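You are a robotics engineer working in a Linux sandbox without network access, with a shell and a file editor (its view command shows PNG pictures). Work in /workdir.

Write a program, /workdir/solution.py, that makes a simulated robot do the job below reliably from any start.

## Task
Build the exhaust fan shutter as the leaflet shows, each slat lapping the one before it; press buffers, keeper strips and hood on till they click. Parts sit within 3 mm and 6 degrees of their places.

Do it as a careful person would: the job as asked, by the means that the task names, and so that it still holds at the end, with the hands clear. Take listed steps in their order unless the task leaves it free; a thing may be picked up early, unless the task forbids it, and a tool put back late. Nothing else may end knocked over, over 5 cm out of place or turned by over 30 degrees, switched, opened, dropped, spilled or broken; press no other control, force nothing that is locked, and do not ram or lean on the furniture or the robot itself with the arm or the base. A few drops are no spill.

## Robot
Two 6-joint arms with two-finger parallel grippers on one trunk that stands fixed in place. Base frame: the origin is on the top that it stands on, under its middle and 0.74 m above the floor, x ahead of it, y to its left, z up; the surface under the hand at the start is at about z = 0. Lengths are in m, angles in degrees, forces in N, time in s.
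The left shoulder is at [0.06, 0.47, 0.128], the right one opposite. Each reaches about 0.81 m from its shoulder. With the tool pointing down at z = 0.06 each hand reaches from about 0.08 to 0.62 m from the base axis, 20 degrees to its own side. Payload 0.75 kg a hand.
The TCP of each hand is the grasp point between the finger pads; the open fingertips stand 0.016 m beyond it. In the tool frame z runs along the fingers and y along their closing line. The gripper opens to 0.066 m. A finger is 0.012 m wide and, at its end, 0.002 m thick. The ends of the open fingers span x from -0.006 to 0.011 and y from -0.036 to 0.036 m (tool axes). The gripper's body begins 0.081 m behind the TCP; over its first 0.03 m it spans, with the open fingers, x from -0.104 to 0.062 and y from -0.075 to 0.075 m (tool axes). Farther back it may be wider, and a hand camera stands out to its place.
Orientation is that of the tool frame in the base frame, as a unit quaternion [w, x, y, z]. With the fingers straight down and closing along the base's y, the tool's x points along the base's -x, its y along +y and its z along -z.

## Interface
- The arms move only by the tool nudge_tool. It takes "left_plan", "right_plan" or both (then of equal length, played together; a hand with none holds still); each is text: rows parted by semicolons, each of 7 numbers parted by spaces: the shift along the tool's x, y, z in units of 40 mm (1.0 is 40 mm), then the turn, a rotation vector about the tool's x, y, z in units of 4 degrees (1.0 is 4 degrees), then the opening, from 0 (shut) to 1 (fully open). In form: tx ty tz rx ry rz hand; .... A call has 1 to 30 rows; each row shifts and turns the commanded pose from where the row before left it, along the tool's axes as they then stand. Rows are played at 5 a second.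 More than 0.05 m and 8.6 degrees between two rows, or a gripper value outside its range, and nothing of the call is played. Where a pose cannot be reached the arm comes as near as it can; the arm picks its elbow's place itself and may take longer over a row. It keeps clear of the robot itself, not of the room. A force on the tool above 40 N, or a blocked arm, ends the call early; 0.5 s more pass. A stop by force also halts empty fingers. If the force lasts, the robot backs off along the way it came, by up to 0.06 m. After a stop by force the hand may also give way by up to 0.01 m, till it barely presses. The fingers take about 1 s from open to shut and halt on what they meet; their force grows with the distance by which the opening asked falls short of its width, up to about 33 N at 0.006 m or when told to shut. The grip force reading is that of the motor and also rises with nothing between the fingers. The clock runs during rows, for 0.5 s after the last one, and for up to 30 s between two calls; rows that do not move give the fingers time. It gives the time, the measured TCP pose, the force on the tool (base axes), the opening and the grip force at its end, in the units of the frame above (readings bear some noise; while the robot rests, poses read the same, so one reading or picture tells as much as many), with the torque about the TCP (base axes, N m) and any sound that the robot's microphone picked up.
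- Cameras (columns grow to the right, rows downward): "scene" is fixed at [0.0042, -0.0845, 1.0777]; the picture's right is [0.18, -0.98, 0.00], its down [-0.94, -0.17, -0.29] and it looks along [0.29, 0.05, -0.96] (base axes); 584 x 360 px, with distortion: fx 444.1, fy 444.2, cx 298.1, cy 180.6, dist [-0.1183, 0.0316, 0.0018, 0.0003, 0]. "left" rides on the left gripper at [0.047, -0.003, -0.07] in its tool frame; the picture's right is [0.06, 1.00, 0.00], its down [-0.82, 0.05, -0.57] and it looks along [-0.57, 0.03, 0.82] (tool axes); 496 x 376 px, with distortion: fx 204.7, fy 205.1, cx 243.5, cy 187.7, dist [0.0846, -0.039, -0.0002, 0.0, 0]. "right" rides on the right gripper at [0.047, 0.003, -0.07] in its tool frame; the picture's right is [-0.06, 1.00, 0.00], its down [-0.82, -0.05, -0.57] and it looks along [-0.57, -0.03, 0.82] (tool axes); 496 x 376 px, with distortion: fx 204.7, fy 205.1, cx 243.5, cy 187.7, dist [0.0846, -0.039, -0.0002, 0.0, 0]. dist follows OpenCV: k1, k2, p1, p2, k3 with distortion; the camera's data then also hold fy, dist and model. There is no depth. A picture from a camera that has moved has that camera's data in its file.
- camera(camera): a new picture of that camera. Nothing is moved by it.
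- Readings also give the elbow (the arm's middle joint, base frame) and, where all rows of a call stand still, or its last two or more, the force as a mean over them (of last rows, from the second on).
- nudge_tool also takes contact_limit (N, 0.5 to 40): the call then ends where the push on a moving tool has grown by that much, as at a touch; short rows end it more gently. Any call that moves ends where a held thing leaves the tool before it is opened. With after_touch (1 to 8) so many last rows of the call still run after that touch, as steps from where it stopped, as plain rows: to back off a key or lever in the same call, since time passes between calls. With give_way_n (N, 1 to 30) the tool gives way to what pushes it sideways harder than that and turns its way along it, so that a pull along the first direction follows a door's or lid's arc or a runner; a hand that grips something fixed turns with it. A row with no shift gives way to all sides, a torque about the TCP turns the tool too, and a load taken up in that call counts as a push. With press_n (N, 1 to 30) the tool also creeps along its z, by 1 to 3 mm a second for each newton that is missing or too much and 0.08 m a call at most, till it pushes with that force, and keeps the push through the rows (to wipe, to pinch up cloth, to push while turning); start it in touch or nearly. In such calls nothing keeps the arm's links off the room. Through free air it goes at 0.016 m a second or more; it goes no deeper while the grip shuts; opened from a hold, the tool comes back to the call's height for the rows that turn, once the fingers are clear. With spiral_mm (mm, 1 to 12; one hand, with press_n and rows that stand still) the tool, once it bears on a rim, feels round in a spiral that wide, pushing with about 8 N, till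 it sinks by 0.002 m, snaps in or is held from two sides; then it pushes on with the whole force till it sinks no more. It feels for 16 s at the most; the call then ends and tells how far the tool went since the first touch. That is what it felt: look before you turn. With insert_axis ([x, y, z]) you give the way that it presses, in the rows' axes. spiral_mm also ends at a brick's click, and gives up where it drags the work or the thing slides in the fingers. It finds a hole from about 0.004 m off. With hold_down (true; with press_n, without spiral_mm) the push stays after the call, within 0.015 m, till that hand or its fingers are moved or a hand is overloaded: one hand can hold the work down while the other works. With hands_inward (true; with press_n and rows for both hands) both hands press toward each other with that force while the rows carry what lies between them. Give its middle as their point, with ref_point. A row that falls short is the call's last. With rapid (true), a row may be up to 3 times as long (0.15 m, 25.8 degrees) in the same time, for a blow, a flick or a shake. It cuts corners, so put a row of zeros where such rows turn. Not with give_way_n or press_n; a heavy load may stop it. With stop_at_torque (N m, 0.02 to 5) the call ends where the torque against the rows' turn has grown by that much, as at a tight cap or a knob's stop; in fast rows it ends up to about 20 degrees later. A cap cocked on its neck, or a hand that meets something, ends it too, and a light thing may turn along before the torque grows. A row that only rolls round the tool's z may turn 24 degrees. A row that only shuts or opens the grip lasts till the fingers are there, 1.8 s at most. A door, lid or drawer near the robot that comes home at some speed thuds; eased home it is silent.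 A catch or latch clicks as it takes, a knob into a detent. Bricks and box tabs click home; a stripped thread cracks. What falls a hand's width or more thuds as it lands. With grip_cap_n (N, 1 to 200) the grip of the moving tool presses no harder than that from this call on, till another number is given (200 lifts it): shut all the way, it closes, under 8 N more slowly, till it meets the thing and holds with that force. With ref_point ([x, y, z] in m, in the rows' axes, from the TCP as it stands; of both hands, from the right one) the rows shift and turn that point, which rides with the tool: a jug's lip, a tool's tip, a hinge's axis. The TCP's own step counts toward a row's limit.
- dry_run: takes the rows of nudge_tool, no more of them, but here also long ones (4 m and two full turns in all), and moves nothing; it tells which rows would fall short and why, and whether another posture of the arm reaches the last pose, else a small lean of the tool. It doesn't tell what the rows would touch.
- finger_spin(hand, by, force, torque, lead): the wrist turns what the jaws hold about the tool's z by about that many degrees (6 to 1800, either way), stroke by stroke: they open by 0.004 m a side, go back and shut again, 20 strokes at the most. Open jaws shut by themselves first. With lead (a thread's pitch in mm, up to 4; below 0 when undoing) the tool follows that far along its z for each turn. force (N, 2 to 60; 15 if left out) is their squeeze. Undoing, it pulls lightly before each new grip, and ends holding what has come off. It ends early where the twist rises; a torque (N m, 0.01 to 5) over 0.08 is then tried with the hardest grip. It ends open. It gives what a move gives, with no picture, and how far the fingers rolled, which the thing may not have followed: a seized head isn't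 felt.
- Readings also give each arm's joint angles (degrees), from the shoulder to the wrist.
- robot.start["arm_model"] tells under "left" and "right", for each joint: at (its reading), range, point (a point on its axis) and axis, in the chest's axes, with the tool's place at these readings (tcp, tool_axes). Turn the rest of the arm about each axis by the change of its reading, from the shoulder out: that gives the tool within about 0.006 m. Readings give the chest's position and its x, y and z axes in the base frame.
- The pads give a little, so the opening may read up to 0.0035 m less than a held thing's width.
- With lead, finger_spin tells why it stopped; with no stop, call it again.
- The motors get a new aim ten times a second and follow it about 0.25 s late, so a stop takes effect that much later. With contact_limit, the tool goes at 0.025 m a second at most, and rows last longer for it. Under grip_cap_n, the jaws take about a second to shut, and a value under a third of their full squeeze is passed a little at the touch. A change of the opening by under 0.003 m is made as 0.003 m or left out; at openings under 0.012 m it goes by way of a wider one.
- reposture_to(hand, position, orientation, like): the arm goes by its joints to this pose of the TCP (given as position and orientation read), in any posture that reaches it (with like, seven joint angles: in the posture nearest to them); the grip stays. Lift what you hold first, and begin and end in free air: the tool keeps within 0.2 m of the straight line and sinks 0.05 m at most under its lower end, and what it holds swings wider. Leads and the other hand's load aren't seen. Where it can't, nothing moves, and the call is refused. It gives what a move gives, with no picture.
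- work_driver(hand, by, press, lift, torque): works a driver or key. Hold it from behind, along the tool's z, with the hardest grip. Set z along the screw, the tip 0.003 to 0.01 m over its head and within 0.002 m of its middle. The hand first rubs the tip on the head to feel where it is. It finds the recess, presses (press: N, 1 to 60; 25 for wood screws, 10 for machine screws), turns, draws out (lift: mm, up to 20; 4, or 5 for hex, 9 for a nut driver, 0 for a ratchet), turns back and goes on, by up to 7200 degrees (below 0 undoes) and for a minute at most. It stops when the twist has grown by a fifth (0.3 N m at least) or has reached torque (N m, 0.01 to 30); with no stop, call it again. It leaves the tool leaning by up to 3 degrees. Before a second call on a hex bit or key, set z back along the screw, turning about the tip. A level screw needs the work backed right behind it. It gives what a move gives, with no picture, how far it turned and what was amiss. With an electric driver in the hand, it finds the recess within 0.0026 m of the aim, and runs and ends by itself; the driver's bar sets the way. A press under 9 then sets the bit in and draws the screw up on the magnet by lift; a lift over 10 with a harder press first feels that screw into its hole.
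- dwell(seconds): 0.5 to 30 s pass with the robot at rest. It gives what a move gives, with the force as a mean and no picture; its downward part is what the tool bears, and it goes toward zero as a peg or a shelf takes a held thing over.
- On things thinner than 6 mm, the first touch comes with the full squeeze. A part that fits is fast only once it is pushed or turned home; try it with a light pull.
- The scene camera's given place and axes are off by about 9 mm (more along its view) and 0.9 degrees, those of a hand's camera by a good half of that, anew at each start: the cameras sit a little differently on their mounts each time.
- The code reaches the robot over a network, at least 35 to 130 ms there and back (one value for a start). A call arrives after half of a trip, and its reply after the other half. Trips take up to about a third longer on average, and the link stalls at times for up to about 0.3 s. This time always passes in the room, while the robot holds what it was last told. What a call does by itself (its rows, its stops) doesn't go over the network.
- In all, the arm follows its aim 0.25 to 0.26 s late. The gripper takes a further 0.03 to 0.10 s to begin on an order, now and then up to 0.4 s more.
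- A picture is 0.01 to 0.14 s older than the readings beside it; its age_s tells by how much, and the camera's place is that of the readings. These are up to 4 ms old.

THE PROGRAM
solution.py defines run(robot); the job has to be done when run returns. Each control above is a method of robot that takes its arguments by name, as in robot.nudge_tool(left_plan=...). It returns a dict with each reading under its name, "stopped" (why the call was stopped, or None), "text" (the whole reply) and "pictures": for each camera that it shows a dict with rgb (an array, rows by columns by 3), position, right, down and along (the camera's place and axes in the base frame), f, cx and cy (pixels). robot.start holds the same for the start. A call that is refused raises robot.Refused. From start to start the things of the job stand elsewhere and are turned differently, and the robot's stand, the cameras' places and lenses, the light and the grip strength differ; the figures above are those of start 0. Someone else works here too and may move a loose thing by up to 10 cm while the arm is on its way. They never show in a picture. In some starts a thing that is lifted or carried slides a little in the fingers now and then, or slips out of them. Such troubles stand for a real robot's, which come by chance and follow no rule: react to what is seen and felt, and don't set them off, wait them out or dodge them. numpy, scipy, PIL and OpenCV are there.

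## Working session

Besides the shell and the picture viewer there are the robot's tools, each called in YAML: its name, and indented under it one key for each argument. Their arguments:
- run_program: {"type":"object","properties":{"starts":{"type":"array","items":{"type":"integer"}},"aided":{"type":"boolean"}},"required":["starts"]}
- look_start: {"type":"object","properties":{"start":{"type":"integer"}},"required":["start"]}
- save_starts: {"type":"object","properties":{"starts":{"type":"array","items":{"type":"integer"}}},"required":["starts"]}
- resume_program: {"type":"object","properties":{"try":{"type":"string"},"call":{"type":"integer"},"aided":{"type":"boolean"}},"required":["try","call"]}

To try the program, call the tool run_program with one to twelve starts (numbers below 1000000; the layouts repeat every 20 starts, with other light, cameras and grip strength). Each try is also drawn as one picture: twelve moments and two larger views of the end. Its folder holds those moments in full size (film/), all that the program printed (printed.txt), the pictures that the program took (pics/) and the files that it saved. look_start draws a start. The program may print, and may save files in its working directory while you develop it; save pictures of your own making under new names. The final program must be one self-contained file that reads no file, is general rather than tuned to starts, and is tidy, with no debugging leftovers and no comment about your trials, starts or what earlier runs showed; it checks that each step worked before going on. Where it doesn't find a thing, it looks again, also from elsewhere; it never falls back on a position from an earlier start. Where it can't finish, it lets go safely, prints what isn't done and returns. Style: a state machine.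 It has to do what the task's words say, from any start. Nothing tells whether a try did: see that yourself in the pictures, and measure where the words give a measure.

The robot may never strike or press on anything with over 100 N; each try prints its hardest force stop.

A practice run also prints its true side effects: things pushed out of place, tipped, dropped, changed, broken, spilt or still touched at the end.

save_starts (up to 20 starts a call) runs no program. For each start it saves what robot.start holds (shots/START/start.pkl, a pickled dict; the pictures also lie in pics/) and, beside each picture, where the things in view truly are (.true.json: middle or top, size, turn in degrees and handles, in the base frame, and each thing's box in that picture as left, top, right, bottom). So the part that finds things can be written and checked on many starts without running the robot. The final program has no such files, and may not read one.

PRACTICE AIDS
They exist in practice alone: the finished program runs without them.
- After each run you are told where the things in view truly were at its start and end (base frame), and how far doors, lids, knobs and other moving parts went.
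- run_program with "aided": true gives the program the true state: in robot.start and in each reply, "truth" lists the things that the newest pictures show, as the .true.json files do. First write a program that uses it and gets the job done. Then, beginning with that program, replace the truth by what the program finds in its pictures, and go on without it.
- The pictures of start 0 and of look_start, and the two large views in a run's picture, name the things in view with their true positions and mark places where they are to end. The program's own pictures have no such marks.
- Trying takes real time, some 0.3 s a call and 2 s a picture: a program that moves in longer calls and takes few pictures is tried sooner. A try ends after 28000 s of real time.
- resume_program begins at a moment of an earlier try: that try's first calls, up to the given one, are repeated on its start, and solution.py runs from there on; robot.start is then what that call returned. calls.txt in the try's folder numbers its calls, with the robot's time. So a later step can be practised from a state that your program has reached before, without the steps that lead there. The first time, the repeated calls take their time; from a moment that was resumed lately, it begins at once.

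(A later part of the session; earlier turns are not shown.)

run_program:
  starts: [800,801,802,803,804,805,806,807,808,809,810,811]
  aided: false

```text
start 800: the program ran to its end; ended at 1392 s after 819 calls; force stops 0; side effects: none; picture: runs/047_start800/film.png
truly, at the start (base frame, m): shutter frame middle [0.337, 0.089, 0.022], turned -85.0 degrees; shutter slat middle [0.242, 0.31, 0.024], turned -90.0 degrees; shutter slat middle [0.306, 0.31, 0.024], turned -90.0 degrees; shutter slat middle [0.37, 0.31, 0.024], turned -90.0 degrees; shutter slat middle [0.434, 0.31, 0.024], turned -90.0 degrees; shutter slat middle [0.498, 0.31, 0.024], turned -90.0 degrees; insect screen middle [0.327, -0.14, 0.024], turned -61.0 degrees; rubber buffer middle [0.462, -0.103, 0.015], turned -167.0 degrees; rubber buffer middle [0.285, -0.37, 0.006], turned -96.0 degrees; keeper strip middle [0.325, -0.267, 0.015], turned -90.0 degrees; keeper strip middle [0.327, -0.415, 0.011], turned -178.0 degrees; rain hood middle [0.472, -0.314, 0.016], turned -78.0 degrees; trim board middle [0.35, -0.205, 0.008], turned -90.0 degrees; slat board middle [0.37, 0.31, 0.011], turned -90.0 degrees; brown plug middle [0.525, -0.218, 0.006], turned 0.0 degrees; yellow plug middle [0.554, -0.218, 0.006], turned 0.0 degrees
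truly, at the end (base frame, m): shutter frame middle [0.265, 0.053, 0.022], turned -173.0 degrees; shutter slat middle [0.264, 0.058, 0.033], turned -173.0 degrees; shutter slat middle [0.261, 0.086, 0.033], turned -173.0 degrees; shutter slat middle [0.269, 0.03, 0.033], turned -173.0 degrees; shutter slat middle [0.257, 0.114, 0.033], turned -173.0 degrees; shutter slat middle [0.273, 0.003, 0.033], turned -173.0 degrees; insect screen middle [0.265, 0.05, 0.012], turned 7.0 degrees; keeper strip middle [0.185, 0.043, 0.04], turned -173.0 degrees; keeper strip middle [0.346, 0.063, 0.04], turned 7.0 degrees; rain hood middle [0.276, -0.033, 0.052], turned -173.0 degrees; slat board middle [0.37, 0.31, 0.011], turned -90.0 degrees; trim board middle [0.35, -0.205, 0.008], turned -90.0 degrees; brown lead middle [0.525, -0.345, 0.003]; brown plug middle [0.525, -0.218, 0.006], turned 0.0 degrees; brown plug middle [0.525, -0.472, 0.006], turned 0.0 degrees; yellow lead middle [0.555, -0.345, 0.003]
slat, pick: the left arm was stopped: stopped in row 6 (left hand): the held thing left the tool; the commanded pose is now the measured one
keeper strip, insert: the right arm was stopped: stopped in row 7 (right hand): the held thing left the tool; the commanded pose is now the measured one

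start 801: the program ran to its end; ended at 1092 s after 673 calls; force stops 0; side effects: none; picture: runs/047_start801/film.png
truly, at the start (base frame, m): shutter frame middle [0.259, 0.019, 0.022], turned -9.0 degrees; shutter slat middle [0.175, 0.256, 0.024], turned -93.0 degrees; shutter slat middle [0.239, 0.253, 0.024], turned -93.0 degrees; shutter slat middle [0.303, 0.249, 0.024], turned -93.0 degrees; shutter slat middle [0.367, 0.246, 0.024], turned -93.0 degrees; shutter slat middle [0.43, 0.243, 0.024], turned -93.0 degrees; insect screen middle [0.315, -0.205, 0.024], turned -90.0 degrees; keeper strip middle [0.275, -0.317, 0.015], turned -90.0 degrees; keeper strip middle [0.282, -0.451, 0.011], turned -15.0 degrees; rain hood middle [0.425, -0.225, 0.027], turned -90.0 degrees; trim board middle [0.3, -0.255, 0.008], turned -90.0 degrees; brown plug middle [0.475, -0.268, 0.006], turned 0.0 degrees; yellow plug middle [0.504, -0.268, 0.006], turned 0.0 degrees; slat board middle [0.303, 0.249, 0.011], turned -93.0 degrees; brown lead middle [0.475, -0.395, 0.003]; yellow lead middle [0.505, -0.395, 0.003]
truly, at the end (base frame, m): shutter frame middle [0.274, 0.036, 0.022], turned 175.0 degrees; shutter slat middle [0.268, -0.015, 0.033], turned 175.0 degrees; shutter slat middle [0.276, 0.069, 0.033], turned 175.0 degrees; shutter slat middle [0.278, 0.097, 0.033], turned 175.0 degrees; shutter slat middle [0.272, 0.013, 0.033], turned 175.0 degrees; shutter slat middle [0.274, 0.04, 0.033], turned 175.0 degrees; keeper strip middle [0.354, 0.029, 0.04], turned -5.0 degrees; keeper strip middle [0.193, 0.042, 0.04], turned 175.0 degrees; rain hood middle [0.266, -0.05, 0.052], turned 175.0 degrees; trim board middle [0.3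, -0.255, 0.008], turned -90.0 degrees; slat board middle [0.303, 0.249, 0.011], turned -93.0 degrees; brown plug middle [0.475, -0.268, 0.006], turned 0.0 degrees; brown lead middle [0.475, -0.395, 0.003]; yellow plug middle [0.504, -0.268, 0.006], turned 0.0 degrees; yellow lead middle [0.505, -0.395, 0.003]; orange work shirt middle [0.502, 0.492, 0.044], its own corners (two of the hem, then the upper outer ends) [[0.51, 0.398, 0.003], [0.483, 0.502, 0.002], [0.631, 0.411, 0.012], [0.443, 0.423, 0.001]], the middle of its top edge [0.534, 0.602, 0.004], 12% lying open

start 802: the program ran to its end; ended at 1401 s after 789 calls; force stops 0; side effects: none; picture: runs/047_start802/film.png
truly, at the start (base frame, m): shutter frame middle [0.271, 0.023, 0.022], turned 96.0 degrees; shutter slat middle [0.224, 0.275, 0.024], turned -95.0 degrees; shutter slat middle [0.288, 0.269, 0.024], turned -95.0 degrees; shutter slat middle [0.352, 0.264, 0.024], turned -95.0 degrees; shutter slat middle [0.416, 0.259, 0.024], turned -95.0 degrees; shutter slat middle [0.479, 0.254, 0.024], turned -95.0 degrees; insect screen middle [0.365, -0.205, 0.024], turned -90.0 degrees; keeper strip middle [0.206, -0.323, 0.015], turned -99.0 degrees; keeper strip middle [0.325, -0.367, 0.015], turned -90.0 degrees; rain hood middle [0.475, -0.225, 0.027], turned -90.0 degrees; trim board middle [0.35, -0.255, 0.008], turned -90.0 degrees; slat board middle [0.352, 0.264, 0.011], turned -95.0 degrees; brown plug middle [0.525, -0.268, 0.006], turned 0.0 degrees; yellow plug middle [0.554, -0.268, 0.006], turned 0.0 degrees; brown lead middle [0.525, -0.395, 0.003]; yellow lead middle [0.555, -0.395, 0.003]
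truly, at the end (base frame, m): shutter frame middle [0.278, 0.045, 0.022], turned 174.0 degrees; shutter slat middle [0.279, 0.051, 0.033], turned 174.0 degrees; shutter slat middle [0.281, 0.079, 0.033], turned 174.0 degrees; shutter slat middle [0.286, 0.107, 0.033], turned 174.0 degrees; shutter slat middle [0.272, -0.005, 0.033], turned 174.0 degrees; shutter slat middle [0.275, 0.023, 0.033], turned 174.0 degrees; insect screen middle [0.277, 0.042, 0.012], turned -6.0 degrees; keeper strip middle [0.359, 0.037, 0.04], turned 174.0 degrees; keeper strip middle [0.198, 0.054, 0.04], turned 174.0 degrees; rain hood middle [0.269, -0.04, 0.052], turned 173.0 degrees; slat board middle [0.352, 0.264, 0.011], turned -95.0 degrees; trim board middle [0.35, -0.255, 0.008], turned -90.0 degrees; brown lead middle [0.525, -0.395, 0.003]; brown plug middle [0.525, -0.268, 0.006], turned 0.0 degrees; yellow lead middle [0.555, -0.395, 0.003]; yellow plug middle [0.554, -0.268, 0.006], turned 0.0 degrees
buffer, pick: it is not where it was

start 803: the program ran to its end; ended at 1189 s after 684 calls; force stops 0; side effects: none; picture: runs/047_start803/film.png
truly, at the start (base frame, m): shutter frame middle [0.257, 0.071, 0.022], turned 21.0 degrees; shutter slat middle [0.207, 0.293, 0.017], turned -124.0 degrees; shutter slat middle [0.306, 0.31, 0.024], turned -90.0 degrees; shutter slat middle [0.37, 0.31, 0.024], turned -90.0 degrees; shutter slat middle [0.434, 0.31, 0.024], turned -90.0 degrees; shutter slat middle [0.498, 0.31, 0.024], turned -90.0 degrees; insect screen middle [0.377, -0.162, 0.024], turned -91.0 degrees; rubber buffer middle [0.275, -0.126, 0.015], turned 150.0 degrees; rubber buffer middle [0.403, -0.326, 0.015], turned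 -80.0 degrees; keeper strip middle [0.334, -0.273, 0.015], turned -91.0 degrees; keeper strip middle [0.334, -0.414, 0.011], turned 16.0 degrees; rain hood middle [0.535, -0.197, 0.017], turned 178.0 degrees; trim board middle [0.361, -0.211, 0.008], turned -91.0 degrees; slat board middle [0.37, 0.31, 0.011], turned -90.0 degrees; brown plug middle [0.525, -0.218, 0.006], turned 0.0 degrees; yellow plug middle [0.554, -0.218, 0.006], turned 0.0 degrees
truly, at the end (base frame, m): shutter frame middle [0.27, 0.04, 0.022], turned 180.0 degrees; shutter slat middle [0.27, 0.074, 0.033], turned 180.0 degrees; shutter slat middle [0.27, 0.101, 0.033], turned 180.0 degrees; shutter slat middle [0.27, 0.018, 0.033], turned 180.0 degrees; shutter slat middle [0.27, 0.046, 0.033], turned 180.0 degrees; shutter slat middle [0.268, -0.011, 0.033], turned 180.0 degrees; insect screen middle [0.271, 0.037, 0.012], turned 180.0 degrees; keeper strip middle [0.189, 0.04, 0.04], turned -1.0 degrees; keeper strip middle [0.351, 0.039, 0.04], turned 180.0 degrees; rain hood middle [0.269, -0.046, 0.052], turned 180.0 degrees; slat board middle [0.37, 0.31, 0.011], turned -90.0 degrees; trim board middle [0.361, -0.211, 0.008], turned -91.0 degrees; brown lead middle [0.525, -0.345, 0.003]; brown plug middle [0.526, -0.472, 0.006], turned 0.0 degrees; brown plug middle [0.526, -0.218, 0.006], turned 0.0 degrees; yellow lead middle [0.555, -0.345, 0.003]
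hood, pick: the right arm was stopped: stopped in row 7 (right hand): the held thing left the tool; the commanded pose is now the measured one

start 804: the program ran to its end; ended at 1232 s after 672 calls; force stops 0; side effects: none; picture: runs/047_start804/film.png
truly, at the start (base frame, m): shutter frame middle [0.255, 0.068, 0.022], turned -90.0 degrees; shutter slat middle [0.185, 0.313, 0.024], turned -89.0 degrees; shutter slat middle [0.249, 0.315, 0.024], turned -89.0 degrees; shutter slat middle [0.313, 0.317, 0.024], turned -89.0 degrees; shutter slat middle [0.373, 0.352, 0.023], turned 91.0 degrees; shutter slat middle [0.446, 0.237, 0.019], turned -86.0 degrees; insect screen middle [0.294, -0.129, 0.024], turned 85.0 degrees; rubber buffer middle [0.159, -0.103, 0.006], turned -89.0 degrees; rubber buffer middle [0.357, -0.282, 0.015], turned 170.0 degrees; keeper strip middle [0.207, -0.264, 0.015], turned 92.0 degrees; keeper strip middle [0.318, -0.387, 0.012], turned 24.0 degrees; rain hood middle [0.429, -0.183, 0.027], turned -93.0 degrees; trim board middle [0.303, -0.207, 0.008], turned -93.0 degrees; brown plug middle [0.475, -0.218, 0.006], turned 0.0 degrees; yellow plug middle [0.504, -0.218, 0.006], turned 0.0 degrees; slat board middle [0.314, 0.317, 0.011], turned -89.0 degrees
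truly, at the end (base frame, m): shutter frame middle [0.276, 0.059, 0.022], turned 180.0 degrees; shutter slat middle [0.275, 0.037, 0.033], turned 180.0 degrees; shutter slat middle [0.277, 0.121, 0.033], turned 180.0 degrees; shutter slat middle [0.277, 0.093, 0.033], turned 180.0 degrees; shutter slat middle [0.275, 0.009, 0.033], turned 180.0 degrees; shutter slat middle [0.276, 0.065, 0.033], turned 180.0 degrees; insect screen middle [0.275, 0.058, 0.012], turned 180.0 degrees; keeper strip middle [0.357, 0.059, 0.04], turned 0.0 degrees; keeper strip middle [0.195, 0.06, 0.04], turned 179.0 degrees; rain hood middle [0.276, -0.027, 0.052], turned 179.0 degrees; slat board middle [0.313, 0.317, 0.011], turned -89.0 degrees; trim board middle [0.303, -0.207, 0.008], turned -93.0 degrees; brown lead middle [0.475, -0.345, 0.003]; brown plug middle [0.475, -0.218, 0.006], turned 0.0 degrees; yellow lead middle [0.505, -0.345, 0.003]; brown plug middle [0.475, -0.472, 0.006], turned 0.0 degrees

start 805: the program ran to its end; ended at 147 s after 73 calls; force stops 0; side effects: none; picture: runs/047_start805/film.png
truly, at the start (base frame, m): shutter frame middle [0.347, 0.02, 0.022], turned -100.0 degrees; shutter slat middle [0.191, 0.26, 0.024], turned -90.0 degrees; shutter slat middle [0.255, 0.26, 0.024], turned -90.0 degrees; shutter slat middle [0.319, 0.26, 0.024], turned -90.0 degrees; shutter slat middle [0.383, 0.26, 0.024], turned -90.0 degrees; shutter slat middle [0.447, 0.26, 0.024], turned -90.0 degrees; insect screen middle [0.317, -0.219, 0.024], turned -89.0 degrees; keeper strip middle [0.279, -0.331, 0.015], turned -89.0 degrees; keeper strip middle [0.28, -0.381, 0.015], turned -89.0 degrees; rain hood middle [0.427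, -0.236, 0.027], turned -89.0 degrees; leaflet middle [0.593, 0.029, 0.133], turned -90.0 degrees; slat board middle [0.32, 0.26, 0.011], turned -90.0 degrees; trim board middle [0.303, -0.269, 0.008], turned -89.0 degrees; brown plug middle [0.475, -0.268, 0.006], turned 0.0 degrees; yellow plug middle [0.504, -0.268, 0.006], turned 0.0 degrees; brown lead middle [0.475, -0.395, 0.003]
truly, at the end (base frame, m): shutter frame middle [0.347, 0.02, 0.022], turned -100.0 degrees; shutter slat middle [0.191, 0.26, 0.024], turned -90.0 degrees; shutter slat middle [0.255, 0.26, 0.024], turned -90.0 degrees; shutter slat middle [0.319, 0.26, 0.024], turned -90.0 degrees; shutter slat middle [0.383, 0.26, 0.024], turned -90.0 degrees; shutter slat middle [0.447, 0.26, 0.024], turned -90.0 degrees; insect screen middle [0.317, -0.219, 0.024], turned -89.0 degrees; rubber buffer middle [0.199, -0.156, 0.015], turned 84.0 degrees; rubber buffer middle [0.169, -0.353, 0.015], turned -12.0 degrees; keeper strip middle [0.279, -0.331, 0.015], turned -89.0 degrees; keeper strip middle [0.28, -0.381, 0.015], turned -89.0 degrees; rain hood middle [0.427, -0.236, 0.027], turned -89.0 degrees; trim board middle [0.303, -0.269, 0.008], turned -89.0 degrees; slat board middle [0.32, 0.26, 0.011], turned -90.0 degrees; brown lead middle [0.475, -0.395, 0.003]; brown plug middle [0.475, -0.268, 0.006], turned 0.0 degrees
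frame, find: not found
frame, find: not found
frame, find: not found
frame, find: not found
frame, find: not found
frame, find: not found
frame, find: not found
frame, find: not found
frame, find: not found
frame, find: not found
frame, find: not found
Not done: insect screen, buffer, buffer, slat, slat, slat, slat, slat, keeper strip, keeper strip, hood

start 806: the program ran to its end; ended at 1098 s after 644 calls; force stops 0; side effects: none; picture: runs/047_start806/film.png
truly, at the start (base frame, m): shutter frame middle [0.279, 0.045, 0.022], turned -89.0 degrees; shutter slat middle [0.17, 0.264, 0.024], turned -86.0 degrees; shutter slat middle [0.234, 0.268, 0.024], turned -86.0 degrees; shutter slat middle [0.297, 0.272, 0.024], turned -86.0 degrees; shutter slat middle [0.361, 0.276, 0.024], turned -86.0 degrees; shutter slat middle [0.425, 0.281, 0.024], turned -86.0 degrees; insect screen middle [0.309, -0.175, 0.023], turned 84.0 degrees; rubber buffer middle [0.21, -0.428, 0.006], turned -106.0 degrees; keeper strip middle [0.275, -0.317, 0.015], turned -90.0 degrees; keeper strip middle [0.275, -0.367, 0.015], turned -90.0 degrees; rain hood middle [0.488, -0.247, 0.018], turned 170.0 degrees; trim board middle [0.3, -0.255, 0.008], turned -90.0 degrees; slat board middle [0.298, 0.272, 0.011], turned -86.0 degrees; leaflet middle [0.583, 0.055, 0.133], turned -91.0 degrees; brown plug middle [0.475, -0.268, 0.006], turned 0.0 degrees; yellow plug middle [0.504, -0.268, 0.006], turned 0.0 degrees
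truly, at the end (base frame, m): shutter frame middle [0.275, 0.046, 0.022], turned -179.0 degrees; shutter slat middle [0.275, 0.051, 0.033], turned -179.0 degrees; shutter slat middle [0.276, 0.08, 0.033], turned -179.0 degrees; shutter slat middle [0.274, 0.108, 0.033], turned -179.0 degrees; shutter slat middle [0.275, 0.024, 0.033], turned -179.0 degrees; shutter slat middle [0.277, -0.004, 0.033], turned -179.0 degrees; insect screen middle [0.276, 0.043, 0.012], turned -179.0 degrees; keeper strip middle [0.356, 0.047, 0.04], turned 1.0 degrees; keeper strip middle [0.194, 0.045, 0.04], turned 1.0 degrees; rain hood middle [0.276, -0.04, 0.052], turned -179.0 degrees; slat board middle [0.298, 0.272, 0.011], turned -86.0 degrees; trim board middle [0.3, -0.255, 0.008], turned -90.0 degrees; brown lead middle [0.475, -0.395, 0.003]; brown plug middle [0.475, -0.268, 0.006], turned 0.0 degrees; yellow lead middle [0.505, -0.395, 0.003]; yellow plug middle [0.504, -0.268, 0.006], turned 0.0 degrees

start 807: the program ran to its end; ended at 1074 s after 614 calls; force stops 0; side effects: none; picture: runs/047_start807/film.png
truly, at the start (base frame, m): shutter frame middle [0.285, 0.072, 0.022], turned -101.0 degrees; shutter slat middle [0.198, 0.308, 0.024], turned -92.0 degrees; shutter slat middle [0.262, 0.306, 0.024], turned -92.0 degrees; shutter slat middle [0.326, 0.305, 0.024], turned -92.0 degrees; shutter slat middle [0.39, 0.303, 0.024], turned -92.0 degrees; shutter slat middle [0.454, 0.301, 0.024], turned -92.0 degrees; insect screen middle [0.365, -0.155, 0.024], turned -90.0 degrees; rubber buffer middle [0.263, -0.091, 0.015], turned -37.0 degrees; keeper strip middle [0.263, -0.415, 0.006], turned -58.0 degrees; keeper strip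 middle [0.254, -0.315, 0.015], turned -84.0 degrees; rain hood middle [0.475, -0.175, 0.027], turned -90.0 degrees; trim board middle [0.35, -0.205, 0.008], turned -90.0 degrees; brown plug middle [0.525, -0.218, 0.006], turned 0.0 degrees; slat board middle [0.326, 0.305, 0.011], turned -92.0 degrees; yellow plug middle [0.554, -0.218, 0.006], turned 0.0 degrees; leaflet middle [0.634, 0.102, 0.133], turned -92.0 degrees
truly, at the end (base frame, m): shutter frame middle [0.276, 0.049, 0.022], turned -174.0 degrees; shutter slat middle [0.281, -0.001, 0.033], turned -174.0 degrees; shutter slat middle [0.273, 0.082, 0.033], turned -174.0 degrees; shutter slat middle [0.27, 0.11, 0.033], turned -174.0 degrees; shutter slat middle [0.278, 0.027, 0.033], turned -174.0 degrees; shutter slat middle [0.276, 0.054, 0.033], turned -174.0 degrees; keeper strip middle [0.357, 0.057, 0.04], turned -174.0 degrees; keeper strip middle [0.195, 0.041, 0.04], turned 6.0 degrees; rain hood middle [0.285, -0.037, 0.052], turned -175.0 degrees; slat board middle [0.326, 0.305, 0.011], turned -92.0 degrees; trim board middle [0.35, -0.205, 0.008], turned -90.0 degrees; brown lead middle [0.525, -0.345, 0.003]; brown plug middle [0.525, -0.472, 0.006], turned 0.0 degrees; brown plug middle [0.525, -0.218, 0.006], turned 0.0 degrees; yellow lead middle [0.555, -0.345, 0.003]; yellow plug middle [0.554, -0.472, 0.006], turned 0.0 degrees

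start 808: the program ran to its end; ended at 1935 s after 1025 calls; force stops 0; side effects: none; picture: runs/047_start808/film.png
truly, at the start (base frame, m): shutter frame middle [0.306, 0.036, 0.022], turned -88.0 degrees; shutter slat middle [0.184, 0.26, 0.024], turned -86.0 degrees; shutter slat middle [0.248, 0.265, 0.024], turned -86.0 degrees; shutter slat middle [0.312, 0.27, 0.024], turned -86.0 degrees; shutter slat middle [0.376, 0.274, 0.024], turned -86.0 degrees; shutter slat middle [0.44, 0.279, 0.024], turned -86.0 degrees; insect screen middle [0.297, -0.182, 0.024], turned -18.0 degrees; keeper strip middle [0.275, -0.317, 0.015], turned -90.0 degrees; keeper strip middle [0.244, -0.395, 0.014], turned -106.0 degrees; rain hood middle [0.456, -0.256, 0.011], turned 90.0 degrees; trim board middle [0.3, -0.255, 0.008], turned -90.0 degrees; slat board middle [0.313, 0.27, 0.011], turned -86.0 degrees; leaflet middle [0.585, 0.025, 0.133], turned -90.0 degrees; brown plug middle [0.477, -0.268, 0.006], turned -1.0 degrees; yellow plug middle [0.504, -0.268, 0.006], turned 0.0 degrees; brown lead middle [0.475, -0.395, 0.003]
truly, at the end (base frame, m): shutter frame middle [0.277, 0.045, 0.022], turned 180.0 degrees; shutter slat middle [0.276, -0.005, 0.033], turned 180.0 degrees; shutter slat middle [0.278, 0.107, 0.033], turned 180.0 degrees; shutter slat middle [0.278, 0.079, 0.033], turned 180.0 degrees; shutter slat middle [0.277, 0.023, 0.033], turned 180.0 degrees; shutter slat middle [0.277, 0.051, 0.033], turned 179.0 degrees; insect screen middle [0.278, 0.043, 0.012], turned 0.0 degrees; keeper strip middle [0.196, 0.046, 0.04], turned 0.0 degrees; keeper strip middle [0.358, 0.045, 0.04], turned 180.0 degrees; rain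 hood middle [0.279, -0.062, 0.018], turned 1.0 degrees; slat board middle [0.313, 0.27, 0.011], turned -86.0 degrees; trim board middle [0.3, -0.255, 0.008], turned -90.0 degrees; brown lead middle [0.476, -0.395, 0.003]; brown plug middle [0.479, -0.268, 0.006], turned -1.0 degrees; yellow lead middle [0.505, -0.395, 0.003]; yellow plug middle [0.504, -0.268, 0.006], turned 0.0 degrees
keeper strip, find: not found
keeper strip, find: not found
keeper strip, find: not found
keeper strip, find: not found
keeper strip, find: not found
keeper strip, find: not found
hood, hand_over: the right arm was stopped: stopped in row 7 (right hand): the held thing left the tool; the commanded pose is now the measured one
hood, hand_over: the right arm was stopped: stopped in row 16 (right hand): the held thing left the tool; the commanded pose is now the measured one
hood, pick: something is in the fingers' way
hood, pick: something is in the fingers' way
hood, pick: something is in the fingers' way
hood, pick: something is in the fingers' way
hood, pick: something is in the fingers' way
hood, pick: something is in the fingers' way
hood, pick: something is in the fingers' way
hood, pick: something is in the fingers' way
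hood, pick: something is in the fingers' way
Not done: hood

start 809: the program ran to its end; ended at 1128 s after 643 calls; force stops 0; side effects: none; picture: runs/047_start809/film.png
truly, at the start (base frame, m): shutter frame middle [0.333, 0.072, 0.022], turned -160.0 degrees; shutter slat middle [0.232, 0.324, 0.024], turned -90.0 degrees; shutter slat middle [0.296, 0.324, 0.024], turned -90.0 degrees; shutter slat middle [0.36, 0.325, 0.024], turned -90.0 degrees; shutter slat middle [0.424, 0.325, 0.024], turned -90.0 degrees; shutter slat middle [0.488, 0.325, 0.024], turned -90.0 degrees; insect screen middle [0.365, -0.155, 0.024], turned -90.0 degrees; rubber buffer middle [0.256, -0.118, 0.015], turned -74.0 degrees; rubber buffer middle [0.329, -0.315, 0.015], turned -104.0 degrees; keeper strip middle [0.325, -0.267, 0.015], turned -90.0 degrees; keeper strip middle [0.249, -0.42, 0.006], turned 50.0 degrees; rain hood middle [0.475, -0.175, 0.027], turned -90.0 degrees; trim board middle [0.35, -0.205, 0.008], turned -90.0 degrees; slat board middle [0.361, 0.325, 0.011], turned -90.0 degrees; brown plug middle [0.525, -0.218, 0.006], turned 0.0 degrees; yellow plug middle [0.554, -0.218, 0.006], turned 0.0 degrees
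truly, at the end (base frame, m): shutter frame middle [0.269, 0.047, 0.022], turned -180.0 degrees; shutter slat middle [0.269, 0.024, 0.033], turned -180.0 degrees; shutter slat middle [0.269, 0.052, 0.033], turned -180.0 degrees; shutter slat middle [0.269, 0.109, 0.033], turned -180.0 degrees; shutter slat middle [0.269, 0.08, 0.033], turned -180.0 degrees; shutter slat middle [0.268, -0.004, 0.033], turned -180.0 degrees; keeper strip middle [0.188, 0.047, 0.04], turned 0.0 degrees; keeper strip middle [0.35, 0.047, 0.04], turned 0.0 degrees; rain hood middle [0.269, -0.039, 0.052], turned 180.0 degrees; slat board middle [0.361, 0.325, 0.011], turned -90.0 degrees; trim board middle [0.35, -0.205, 0.008], turned -90.0 degrees; brown lead middle [0.525, -0.345, 0.003]; brown plug middle [0.525, -0.218, 0.006], turned 0.0 degrees; brown plug middle [0.525, -0.472, 0.006], turned 0.0 degrees; yellow lead middle [0.555, -0.345, 0.003]; yellow plug middle [0.554, -0.218, 0.006], turned 0.0 degrees
frame, pick: it is not where it was

start 810: the program ran to its end; ended at 1427 s after 828 calls; force stops 0; side effects: none; picture: runs/047_start810/film.png
truly, at the start (base frame, m): shutter frame middle [0.366, 0.022, 0.022], turned -94.0 degrees; shutter slat middle [0.214, 0.265, 0.024], turned -89.0 degrees; shutter slat middle [0.278, 0.266, 0.024], turned -89.0 degrees; shutter slat middle [0.342, 0.268, 0.024], turned -89.0 degrees; shutter slat middle [0.406, 0.269, 0.024], turned -89.0 degrees; shutter slat middle [0.47, 0.271, 0.024], turned -89.0 degrees; insect screen middle [0.328, -0.218, 0.024], turned -134.0 degrees; rubber buffer middle [0.199, -0.201, 0.006], turned 99.0 degrees; rubber buffer middle [0.207, -0.428, 0.006],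 turned 143.0 degrees; keeper strip middle [0.4, -0.417, 0.006], turned 88.0 degrees; keeper strip middle [0.245, -0.37, 0.015], turned 92.0 degrees; rain hood middle [0.485, -0.269, 0.012], turned 92.0 degrees; slat board middle [0.343, 0.268, 0.011], turned -89.0 degrees; trim board middle [0.35, -0.255, 0.008], turned -90.0 degrees; leaflet middle [0.639, 0.094, 0.133], turned -91.0 degrees; brown plug middle [0.525, -0.268, 0.006], turned 0.0 degrees
truly, at the end (base frame, m): shutter frame middle [0.28, 0.046, 0.022], turned 180.0 degrees; shutter slat middle [0.281, -0.006, 0.033], turned 180.0 degrees; shutter slat middle [0.28, 0.108, 0.033], turned 180.0 degrees; shutter slat middle [0.28, 0.023, 0.033], turned 180.0 degrees; shutter slat middle [0.281, 0.051, 0.033], turned -180.0 degrees; shutter slat middle [0.281, 0.08, 0.033], turned 180.0 degrees; keeper strip middle [0.199, 0.046, 0.04], turned -180.0 degrees; keeper strip middle [0.361, 0.046, 0.04], turned 0.0 degrees; rain hood middle [0.28, -0.04, 0.052], turned 180.0 degrees; slat board middle [0.343, 0.268, 0.011], turned -89.0 degrees; trim board middle [0.35, -0.255, 0.008], turned -90.0 degrees; brown lead middle [0.525, -0.395, 0.003]; brown plug middle [0.525, -0.268, 0.006], turned 0.0 degrees; yellow lead middle [0.555, -0.395, 0.003]; yellow plug middle [0.554, -0.268, 0.006], turned 0.0 degrees; orange work shirt middle [0.552, 0.492, 0.044], its own corners (two of the hem, then the upper outer ends) [[0.56, 0.398, 0.003], [0.533, 0.502, 0.002], [0.681, 0.411, 0.012], [0.493, 0.423, 0.001]], the middle of its top edge [0.584, 0.602, 0.004], 12% lying open
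slat, check: it is not on its seat
hood, pick: the fingers did not close on it as they should

start 811: the program ran to its end; ended at 1054 s after 619 calls; force stops 0; side effects: none; picture: runs/047_start811/film.png
truly, at the start (base frame, m): shutter frame middle [0.272, 0.076, 0.022], turned 6.0 degrees; shutter slat middle [0.224, 0.324, 0.024], turned -90.0 degrees; shutter slat middle [0.288, 0.324, 0.024], turned -90.0 degrees; shutter slat middle [0.352, 0.324, 0.024], turned -90.0 degrees; shutter slat middle [0.416, 0.323, 0.024], turned -90.0 degrees; shutter slat middle [0.48, 0.323, 0.024], turned -90.0 degrees; insect screen middle [0.365, -0.155, 0.024], turned -90.0 degrees; keeper strip middle [0.325, -0.267, 0.015], turned -90.0 degrees; keeper strip middle [0.389, -0.376, 0.012], turned 56.0 degrees; rain hood middle [0.488, -0.201, 0.016], turned 74.0 degrees; trim board middle [0.35, -0.205, 0.008], turned -90.0 degrees; slat board middle [0.353, 0.324, 0.011], turned -90.0 degrees; brown plug middle [0.525, -0.218, 0.006], turned 0.0 degrees; yellow plug middle [0.554, -0.218, 0.006], turned 0.0 degrees; leaflet middle [0.628, 0.103, 0.133], turned -90.0 degrees; brown lead middle [0.525, -0.345, 0.003]
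truly, at the end (base frame, m): shutter frame middle [0.276, 0.047, 0.022], turned 178.0 degrees; shutter slat middle [0.277, 0.052, 0.033], turned 178.0 degrees; shutter slat middle [0.276, 0.08, 0.033], turned 178.0 degrees; shutter slat middle [0.279, 0.108, 0.033], turned 178.0 degrees; shutter slat middle [0.276, -0.004, 0.033], turned 178.0 degrees; shutter slat middle [0.276, 0.024, 0.033], turned 178.0 degrees; insect screen middle [0.276, 0.045, 0.012], turned 178.0 degrees; keeper strip middle [0.195, 0.049, 0.04], turned -2.0 degrees; keeper strip middle [0.357, 0.044, 0.04], turned 178.0 degrees; rain hood middle [0.273, -0.039, 0.052], turned 178.0 degrees; slat board middle [0.352, 0.324, 0.011], turned -90.0 degrees; trim board middle [0.35, -0.205, 0.008], turned -90.0 degrees; brown lead middle [0.525, -0.345, 0.003]; brown plug middle [0.525, -0.218, 0.006], turned 0.0 degrees; brown plug middle [0.525, -0.472, 0.006], turned 0.0 degrees; yellow lead middle [0.555, -0.345, 0.003]
```

```bash
cd /workdir; ls runs/047_start805 runs/047_start805/pics | head -60; cat runs/047_start805/calls.txt | cut -c1-140 | head -80; cat rs.py; cat harness.py
```

```text
runs/047_start805:
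calls.txt
film
film.png
pics
printed.txt
solution.py

runs/047_start805/pics:
000_left.json
000_left.png
000_right.json
000_right.png
000_scene.json
000_scene.png
004_right.json
004_right.png
006_right.json
006_right.png
008_right.json
008_right.png
011_right.json
011_right.png
013_right.json
013_right.png
017_left.json
017_left.png
019_left.json
019_left.png
021_left.json
021_left.png
024_left.json
024_left.png
026_left.json
026_left.png
030_left.json
030_left.png
033_left.json
033_left.png
037_left.json
037_left.png
040_left.json
040_left.png
047_right.json
047_right.png
059_right.json
059_right.png
074_right.json
074_right.png
085_right.json
085_right.png
1 3.4 s nudge_tool
2 5.6 s nudge_tool
3 5.7 s camera
4 7.9 s nudge_tool
5 7.9 s camera
6 10.5 s nudge_tool
7 10.6 s camera
8 12.8 s nudge_tool
9 12.8 s camera
10 15.0 s nudge_tool
11 15.1 s camera
12 17.3 s nudge_tool
13 20.3 s nudge_tool
14 20.3 s camera
15 22.6 s nudge_tool
16 22.6 s camera
17 25.2 s nudge_tool
18 25.3 s camera
19 27.5 s nudge_tool
20 27.5 s camera
21 29.7 s nudge_tool
22 29.8 s camera
23 41.5 s nudge_tool
24 43.0 s nudge_tool
25 43.1 s camera
26 50.8 s nudge_tool
27 50.8 s camera
28 66.5 s nudge_tool
29 67.5 s nudge_tool
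30 67.5 s camera
31 76.7 s nudge_tool
32 76.7 s camera
33 85.2 s nudge_tool
34 86.9 s nudge_tool
35 89.5 s nudge_tool
36 92.2 s nudge_tool
37 92.2 s camera
38 93.4 s nudge_tool
39 95.2 s nudge_tool
40 97.8 s nudge_tool
41 98.7 s nudge_tool
42 100.5 s nudge_tool
43 101.9 s nudge_tool
44 102.8 s nudge_tool
45 104.6 s nudge_tool
46 107.2 s nudge_tool
47 107.2 s camera
48 109.9 s nudge_tool
49 111.1 s nudge_tool
50 112.8 s nudge_tool
51 114.2 s nudge_tool
52 115.2 s nudge_tool
53 116.9 s nudge_tool
54 118.3 s nudge_tool
55 119.2 s nudge_tool
56 121.0 s nudge_tool
57 122.4 s nudge_tool
58 125.0 s nudge_tool
59 125.0 s camera
60 126.2 s nudge_tool
61 128.0 s nudge_tool
62 130.6 s nudge_tool
63 131.5 s nudge_tool
64 133.3 s nudge_tool
65 134.7 s nudge_tool
66 135.6 s nudge_tool
67 137.4 s nudge_tool
68 140.0 s nudge_tool
69 140.0 s camera
70 142.6 s nudge_tool
71 143.8 s nudge_tool
72 145.6 s nudge_tool
73 147.0 s nudge_tool
import sys,glob
import os; ONLY=os.environ.get('ONLY'); stop=sys.argv[1]; L=[]
for a in sys.argv[2:]:
    run,n=a.split(':'); f=sorted(glob.glob(f'/workdir/runs/{run}/ck/{n}*.pkl'))[0]; L.append(f.split('runs/')[1])
open('/workdir/solution.py','w').write(f'''import sys; sys.path.insert(0,'/workdir')
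import harness as H
def run(robot):
    H.go(robot, resume={L or None!r}, only={ONLY}, drops={os.environ.get("DROPS")}, stop=lambda job,state: {stop})
'''); print(L)
"""Dev harness: logs, overlays and checkpoints for the Job."""
import sys,os,pickle,time,hashlib,io,traceback
sys.path.insert(0,'/workdir')
from src.job import *
import src.job as J
from dev import draw,U
np.set_printoptions(linewidth=200,suppress=True,precision=2)
KINDS=dict(FRAME=FRAME,SCREEN=SCREEN,BUFFER=BUFFER,SLAT=SLAT,KEEPER=KEEPER,HOOD=HOOD)
os.makedirs('/workdir/store',exist_ok=True)
class Tap:
    def __init__(s,robot,n=0): s.r=robot; s.start=robot.start; s.Refused=robot.Refused; s.n=n; s.truth=robot.start.get('truth'); s.t=robot.start.get('t')
    def __getattr__(s,name):
        def f(**k):
            s.n+=1; out=getattr(s.r,name)(**k); s.truth=out.get('truth') or s.truth; s.t=out.get('t',s.t)
            if name=='nudge_tool': S.moves.append((s.n,k,{a:b for a,b in out.items() if a not in('pictures','truth')}))
            odd=[l for l in out['text'].split('\n') if l and not l.startswith(('left','right','t:','chest','camera','stops so far'))]
            if (odd or out.get('stopped')) and name!='camera': say('    !',out.get('stopped'),' | '.join(odd)[:400])
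            return out
        return f
def revive(cls,d,gain):
    v=cls.__new__(cls); v.changes=None; v.known={}; v.__dict__.update(d); v.maps={}; v.image=cv2.GaussianBlur((v.rgb*gain).astype(np.float32),(0,0),0.6); return v
class P(pickle.Pickler):
    def persistent_id(s,o):
        if isinstance(o,Tap): return 'robot'
        if isinstance(o,Kind): return [k for k in KINDS if KINDS[k] is o][0]
        if isinstance(o,np.ndarray) and o.dtype==np.uint8 and o.size>50000:
            f='/workdir/store/'+hashlib.md5(o.tobytes()).hexdigest()+'.png'
            if not os.path.exists(f): cv2.imwrite(f,o)
            return f
    def reducer_override(s,o):
        if isinstance(o,View): return revive,(View,{k:v for k,v in o.__dict__.items() if k not in('image','maps')},o.stance.body.gain)
        return NotImplemented
def dump(o,f):
    import gzip
    with gzip.open(f,'wb',1) as g: P(g).dump(o)
def load(f,robot=None):
    import gzip
    class Q(pickle.Unpickler):
        def persistent_load(s,i): return robot if i=='robot' else KINDS[i] if i in KINDS else cv2.imread(i,-1)
    o=Q(gzip.open(f,'rb')).load()
    if isinstance(o[0],Job) and not hasattr(o[0].scene,'cloth'): s=o[0].scene; s.cloth=np.zeros_like(s.mat); s.heap_room=np.ones(s.mat.shape)
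    return o
S=SimpleNamespace(moves=[],tap=None,log=None,k=0,stop=None,t0=time.time())
class Stop(BaseException): pass
def say(*w):
    line=' '.join('%.3g'%x if isinstance(x,(float,np.floating)) else str(x).replace('\n','') for x in w)
    print(S.tap.n if S.tap else '',line,file=S.log or sys.stdout,flush=True)
def out(*w):
    w=list(w)
    if w[0]=='STATE':
        job=w[2]; say('STATE',w[1],job.kind.name,len(job.scene.seated),'t=%s real=%d'%(S.tap.t,time.time()-S.t0))
        dump((job,w[1]),'ck/%04d_%s.pkl'%(S.tap.n,w[1]))
        if S.stop and S.stop(job,w[1]): raise Stop
        return
    if w[0]=='TRACE':
        if not isinstance(w[1],Trouble): print(traceback.format_exc(limit=-3)); say(traceback.format_exc())
        return
    if 'TRUE' in [x for x in w if isinstance(x,str)]:
        i=[k for k,x in enumerate(w) if isinstance(x,str) and x=='TRUE'][0]; kind,T,v=w[i+1:i+4]; m=apply(T,kind.middle)
        w=w[:i]+['at',np.round(m*1e3).astype(int).tolist(),round(heading(T)),round(tilt(T))]
        ts=[t for t in (S.tap and S.tap.truth or []) if t['name'].split()[-1]==kind.name.split()[-1] and 'centre' in t]
        if ts:
            t=min(ts,key=lambda t:np.linalg.norm(np.array(t['centre'])-m)); w+=['true',np.round(np.array(t['centre'])*1e3).astype(int).tolist(),round(t.get('yaw',0)),round(t.get('tilt',0))]
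        if S.tap:
            S.k+=1; cv2.imwrite('dbg/%04d_%d_%s.jpg'%(S.tap.n,S.k,w[0].strip()),draw(v,[(kind.shape,inv(v.camera)@T)],2)[:,:,::-1])
            dump((v,[kind,T,ts]),'dbg/%04d_%d_%s.pkl'%(S.tap.n,S.k,w[0].strip()))
        return say(*w)
    vs=[i for i,x in enumerate(w) if isinstance(x,View)]
    if vs:
        i=vs[0]; v=w[i]; rest=w[i+1:]; w=w[:i]; items=[]
        if rest:
            kind,fit=rest[:2]
            if fit is None: w.append('no fit')
            else:
                w.append('W%.2f m%.2f w%.2f c%.2f s%.1f n%d'%(worth(fit),fit.match,fit.weakest,fit.colour,fit.strain,fit.count)); items=[(kind.shape,fit.T)]
                if len(rest)>2: w.append(np.round(both(v.camera[:3,:3])@gap(fit.T,rest[2])*U,1))
        if S.tap:
            S.k+=1; cv2.imwrite('dbg/%04d_%d_%s.jpg'%(S.tap.n,S.k,w[0].strip()),draw(v,items,2)[:,:,::-1])
            dump((v,rest),'dbg/%04d_%d_%s.pkl'%(S.tap.n,S.k,w[0].strip()))
    say(*w)
note.out=out
def dropper(job,robot,chance=1.0,most=1,late=0.6,kinds=None,seed=0):
    rng=np.random.default_rng(int(abs(robot.start['left_position'][0])*1e6)+seed); count={}
    def travel(self,hand,T):
        key=(self.kind.name,len(self.scene.seated))
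        carrying=hand is self.hand and self.held is not None and np.linalg.norm(T[:3,3]-hand.T[:3,3])>0.05
        if not carrying or count.get(key,0)>=most or rng.random()>chance or kinds and self.kind.name.split()[-1] not in kinds: return old(self,hand,T)
        count[key]=count.get(key,0)+1
        way=self.plan.route(hand,T,apply(self.held,self.kind.corners))
        d=np.r_[0,np.cumsum(np.linalg.norm(np.diff([hand.tool(q)[:3,3] for q in way],axis=0),axis=1))]
        share=rng.uniform(0.5,1) if rng.random()<late else rng.uniform(0,1)
        cut=int(np.clip(np.searchsorted(d,share*d[-1])-2,1,len(way)-2))
        hand.follow(way[:cut]); hand.opening=min(hand.width+0.02,FULL_OPENING); hand.follow((way[cut:]+[way[-1]]*3)[:3]); hand.grip(0)
        say('DROP',key,round(share,2),hand.T[:3,3].round(3)); raise Trouble('dropped on purpose')
    old=Job.travel; Job.travel=travel
def go(robot,resume=None,stop=None,tweak=None,only=None,drops=None):
    if only:
        SEATS[:]=[SEATS[i] for i in only]; old=Scene.is_loose
        Scene.is_loose=lambda s,l: old(s,l) and not(l.kind is HOOD and l.point[1]>0.2)
    for d in('ck','dbg'): os.makedirs(d,exist_ok=True)
    S.log=open('detail.txt','w'); S.stop=stop; S.t0=time.time()
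    if isinstance(resume,(list,tuple)):
        def far(f):
            job,_=load('/workdir/runs/'+f); st=robot.start; d=0
            for h in job.hands:
                if h.side+'_position' in st: d+=np.abs(np.array(st[h.side+'_position'])-h.reply[h.side+'_position']).sum()*(h is job.hand)
                elif h.side in st.get('pictures',{}): d+=np.abs(np.array(st['pictures'][h.side]['position'])-(h.read_pose(h.reply)@h.told_mount)[:3,3]).sum()
            return d
        resume=min(resume,key=far); print('resumed',resume)
    S.tap=Tap(robot,int(os.path.basename(resume)[:4]) if resume else 0)
    J.print=lambda *w:(print(S.tap.n,*w),say('PRINT',*w))
    job,state=load('/workdir/runs/'+resume,S.tap) if resume else (Job(S.tap),'begin')
    for k,v in dict(overview=None,askew=False,site=0).items(): job.__dict__.setdefault(k,v)
    if drops: dropper(job,robot,**drops)
    if tweak: state=tweak(job,state) or state
    try: job.run(state)
    except Stop: pass
    except Exception: traceback.print_exc(limit=-3,file=sys.stdout); say(traceback.format_exc())
    pickle.dump(S.moves,open('moves.pkl','wb'))
    print('end: seated',len(job.scene.seated),'calls',S.tap.n,'t',S.tap.t,'real',int(time.time()-S.t0),'cpu',int(time.process_time()),'MB',__import__('resource').getrusage(0).ru_maxrss//1024)
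```

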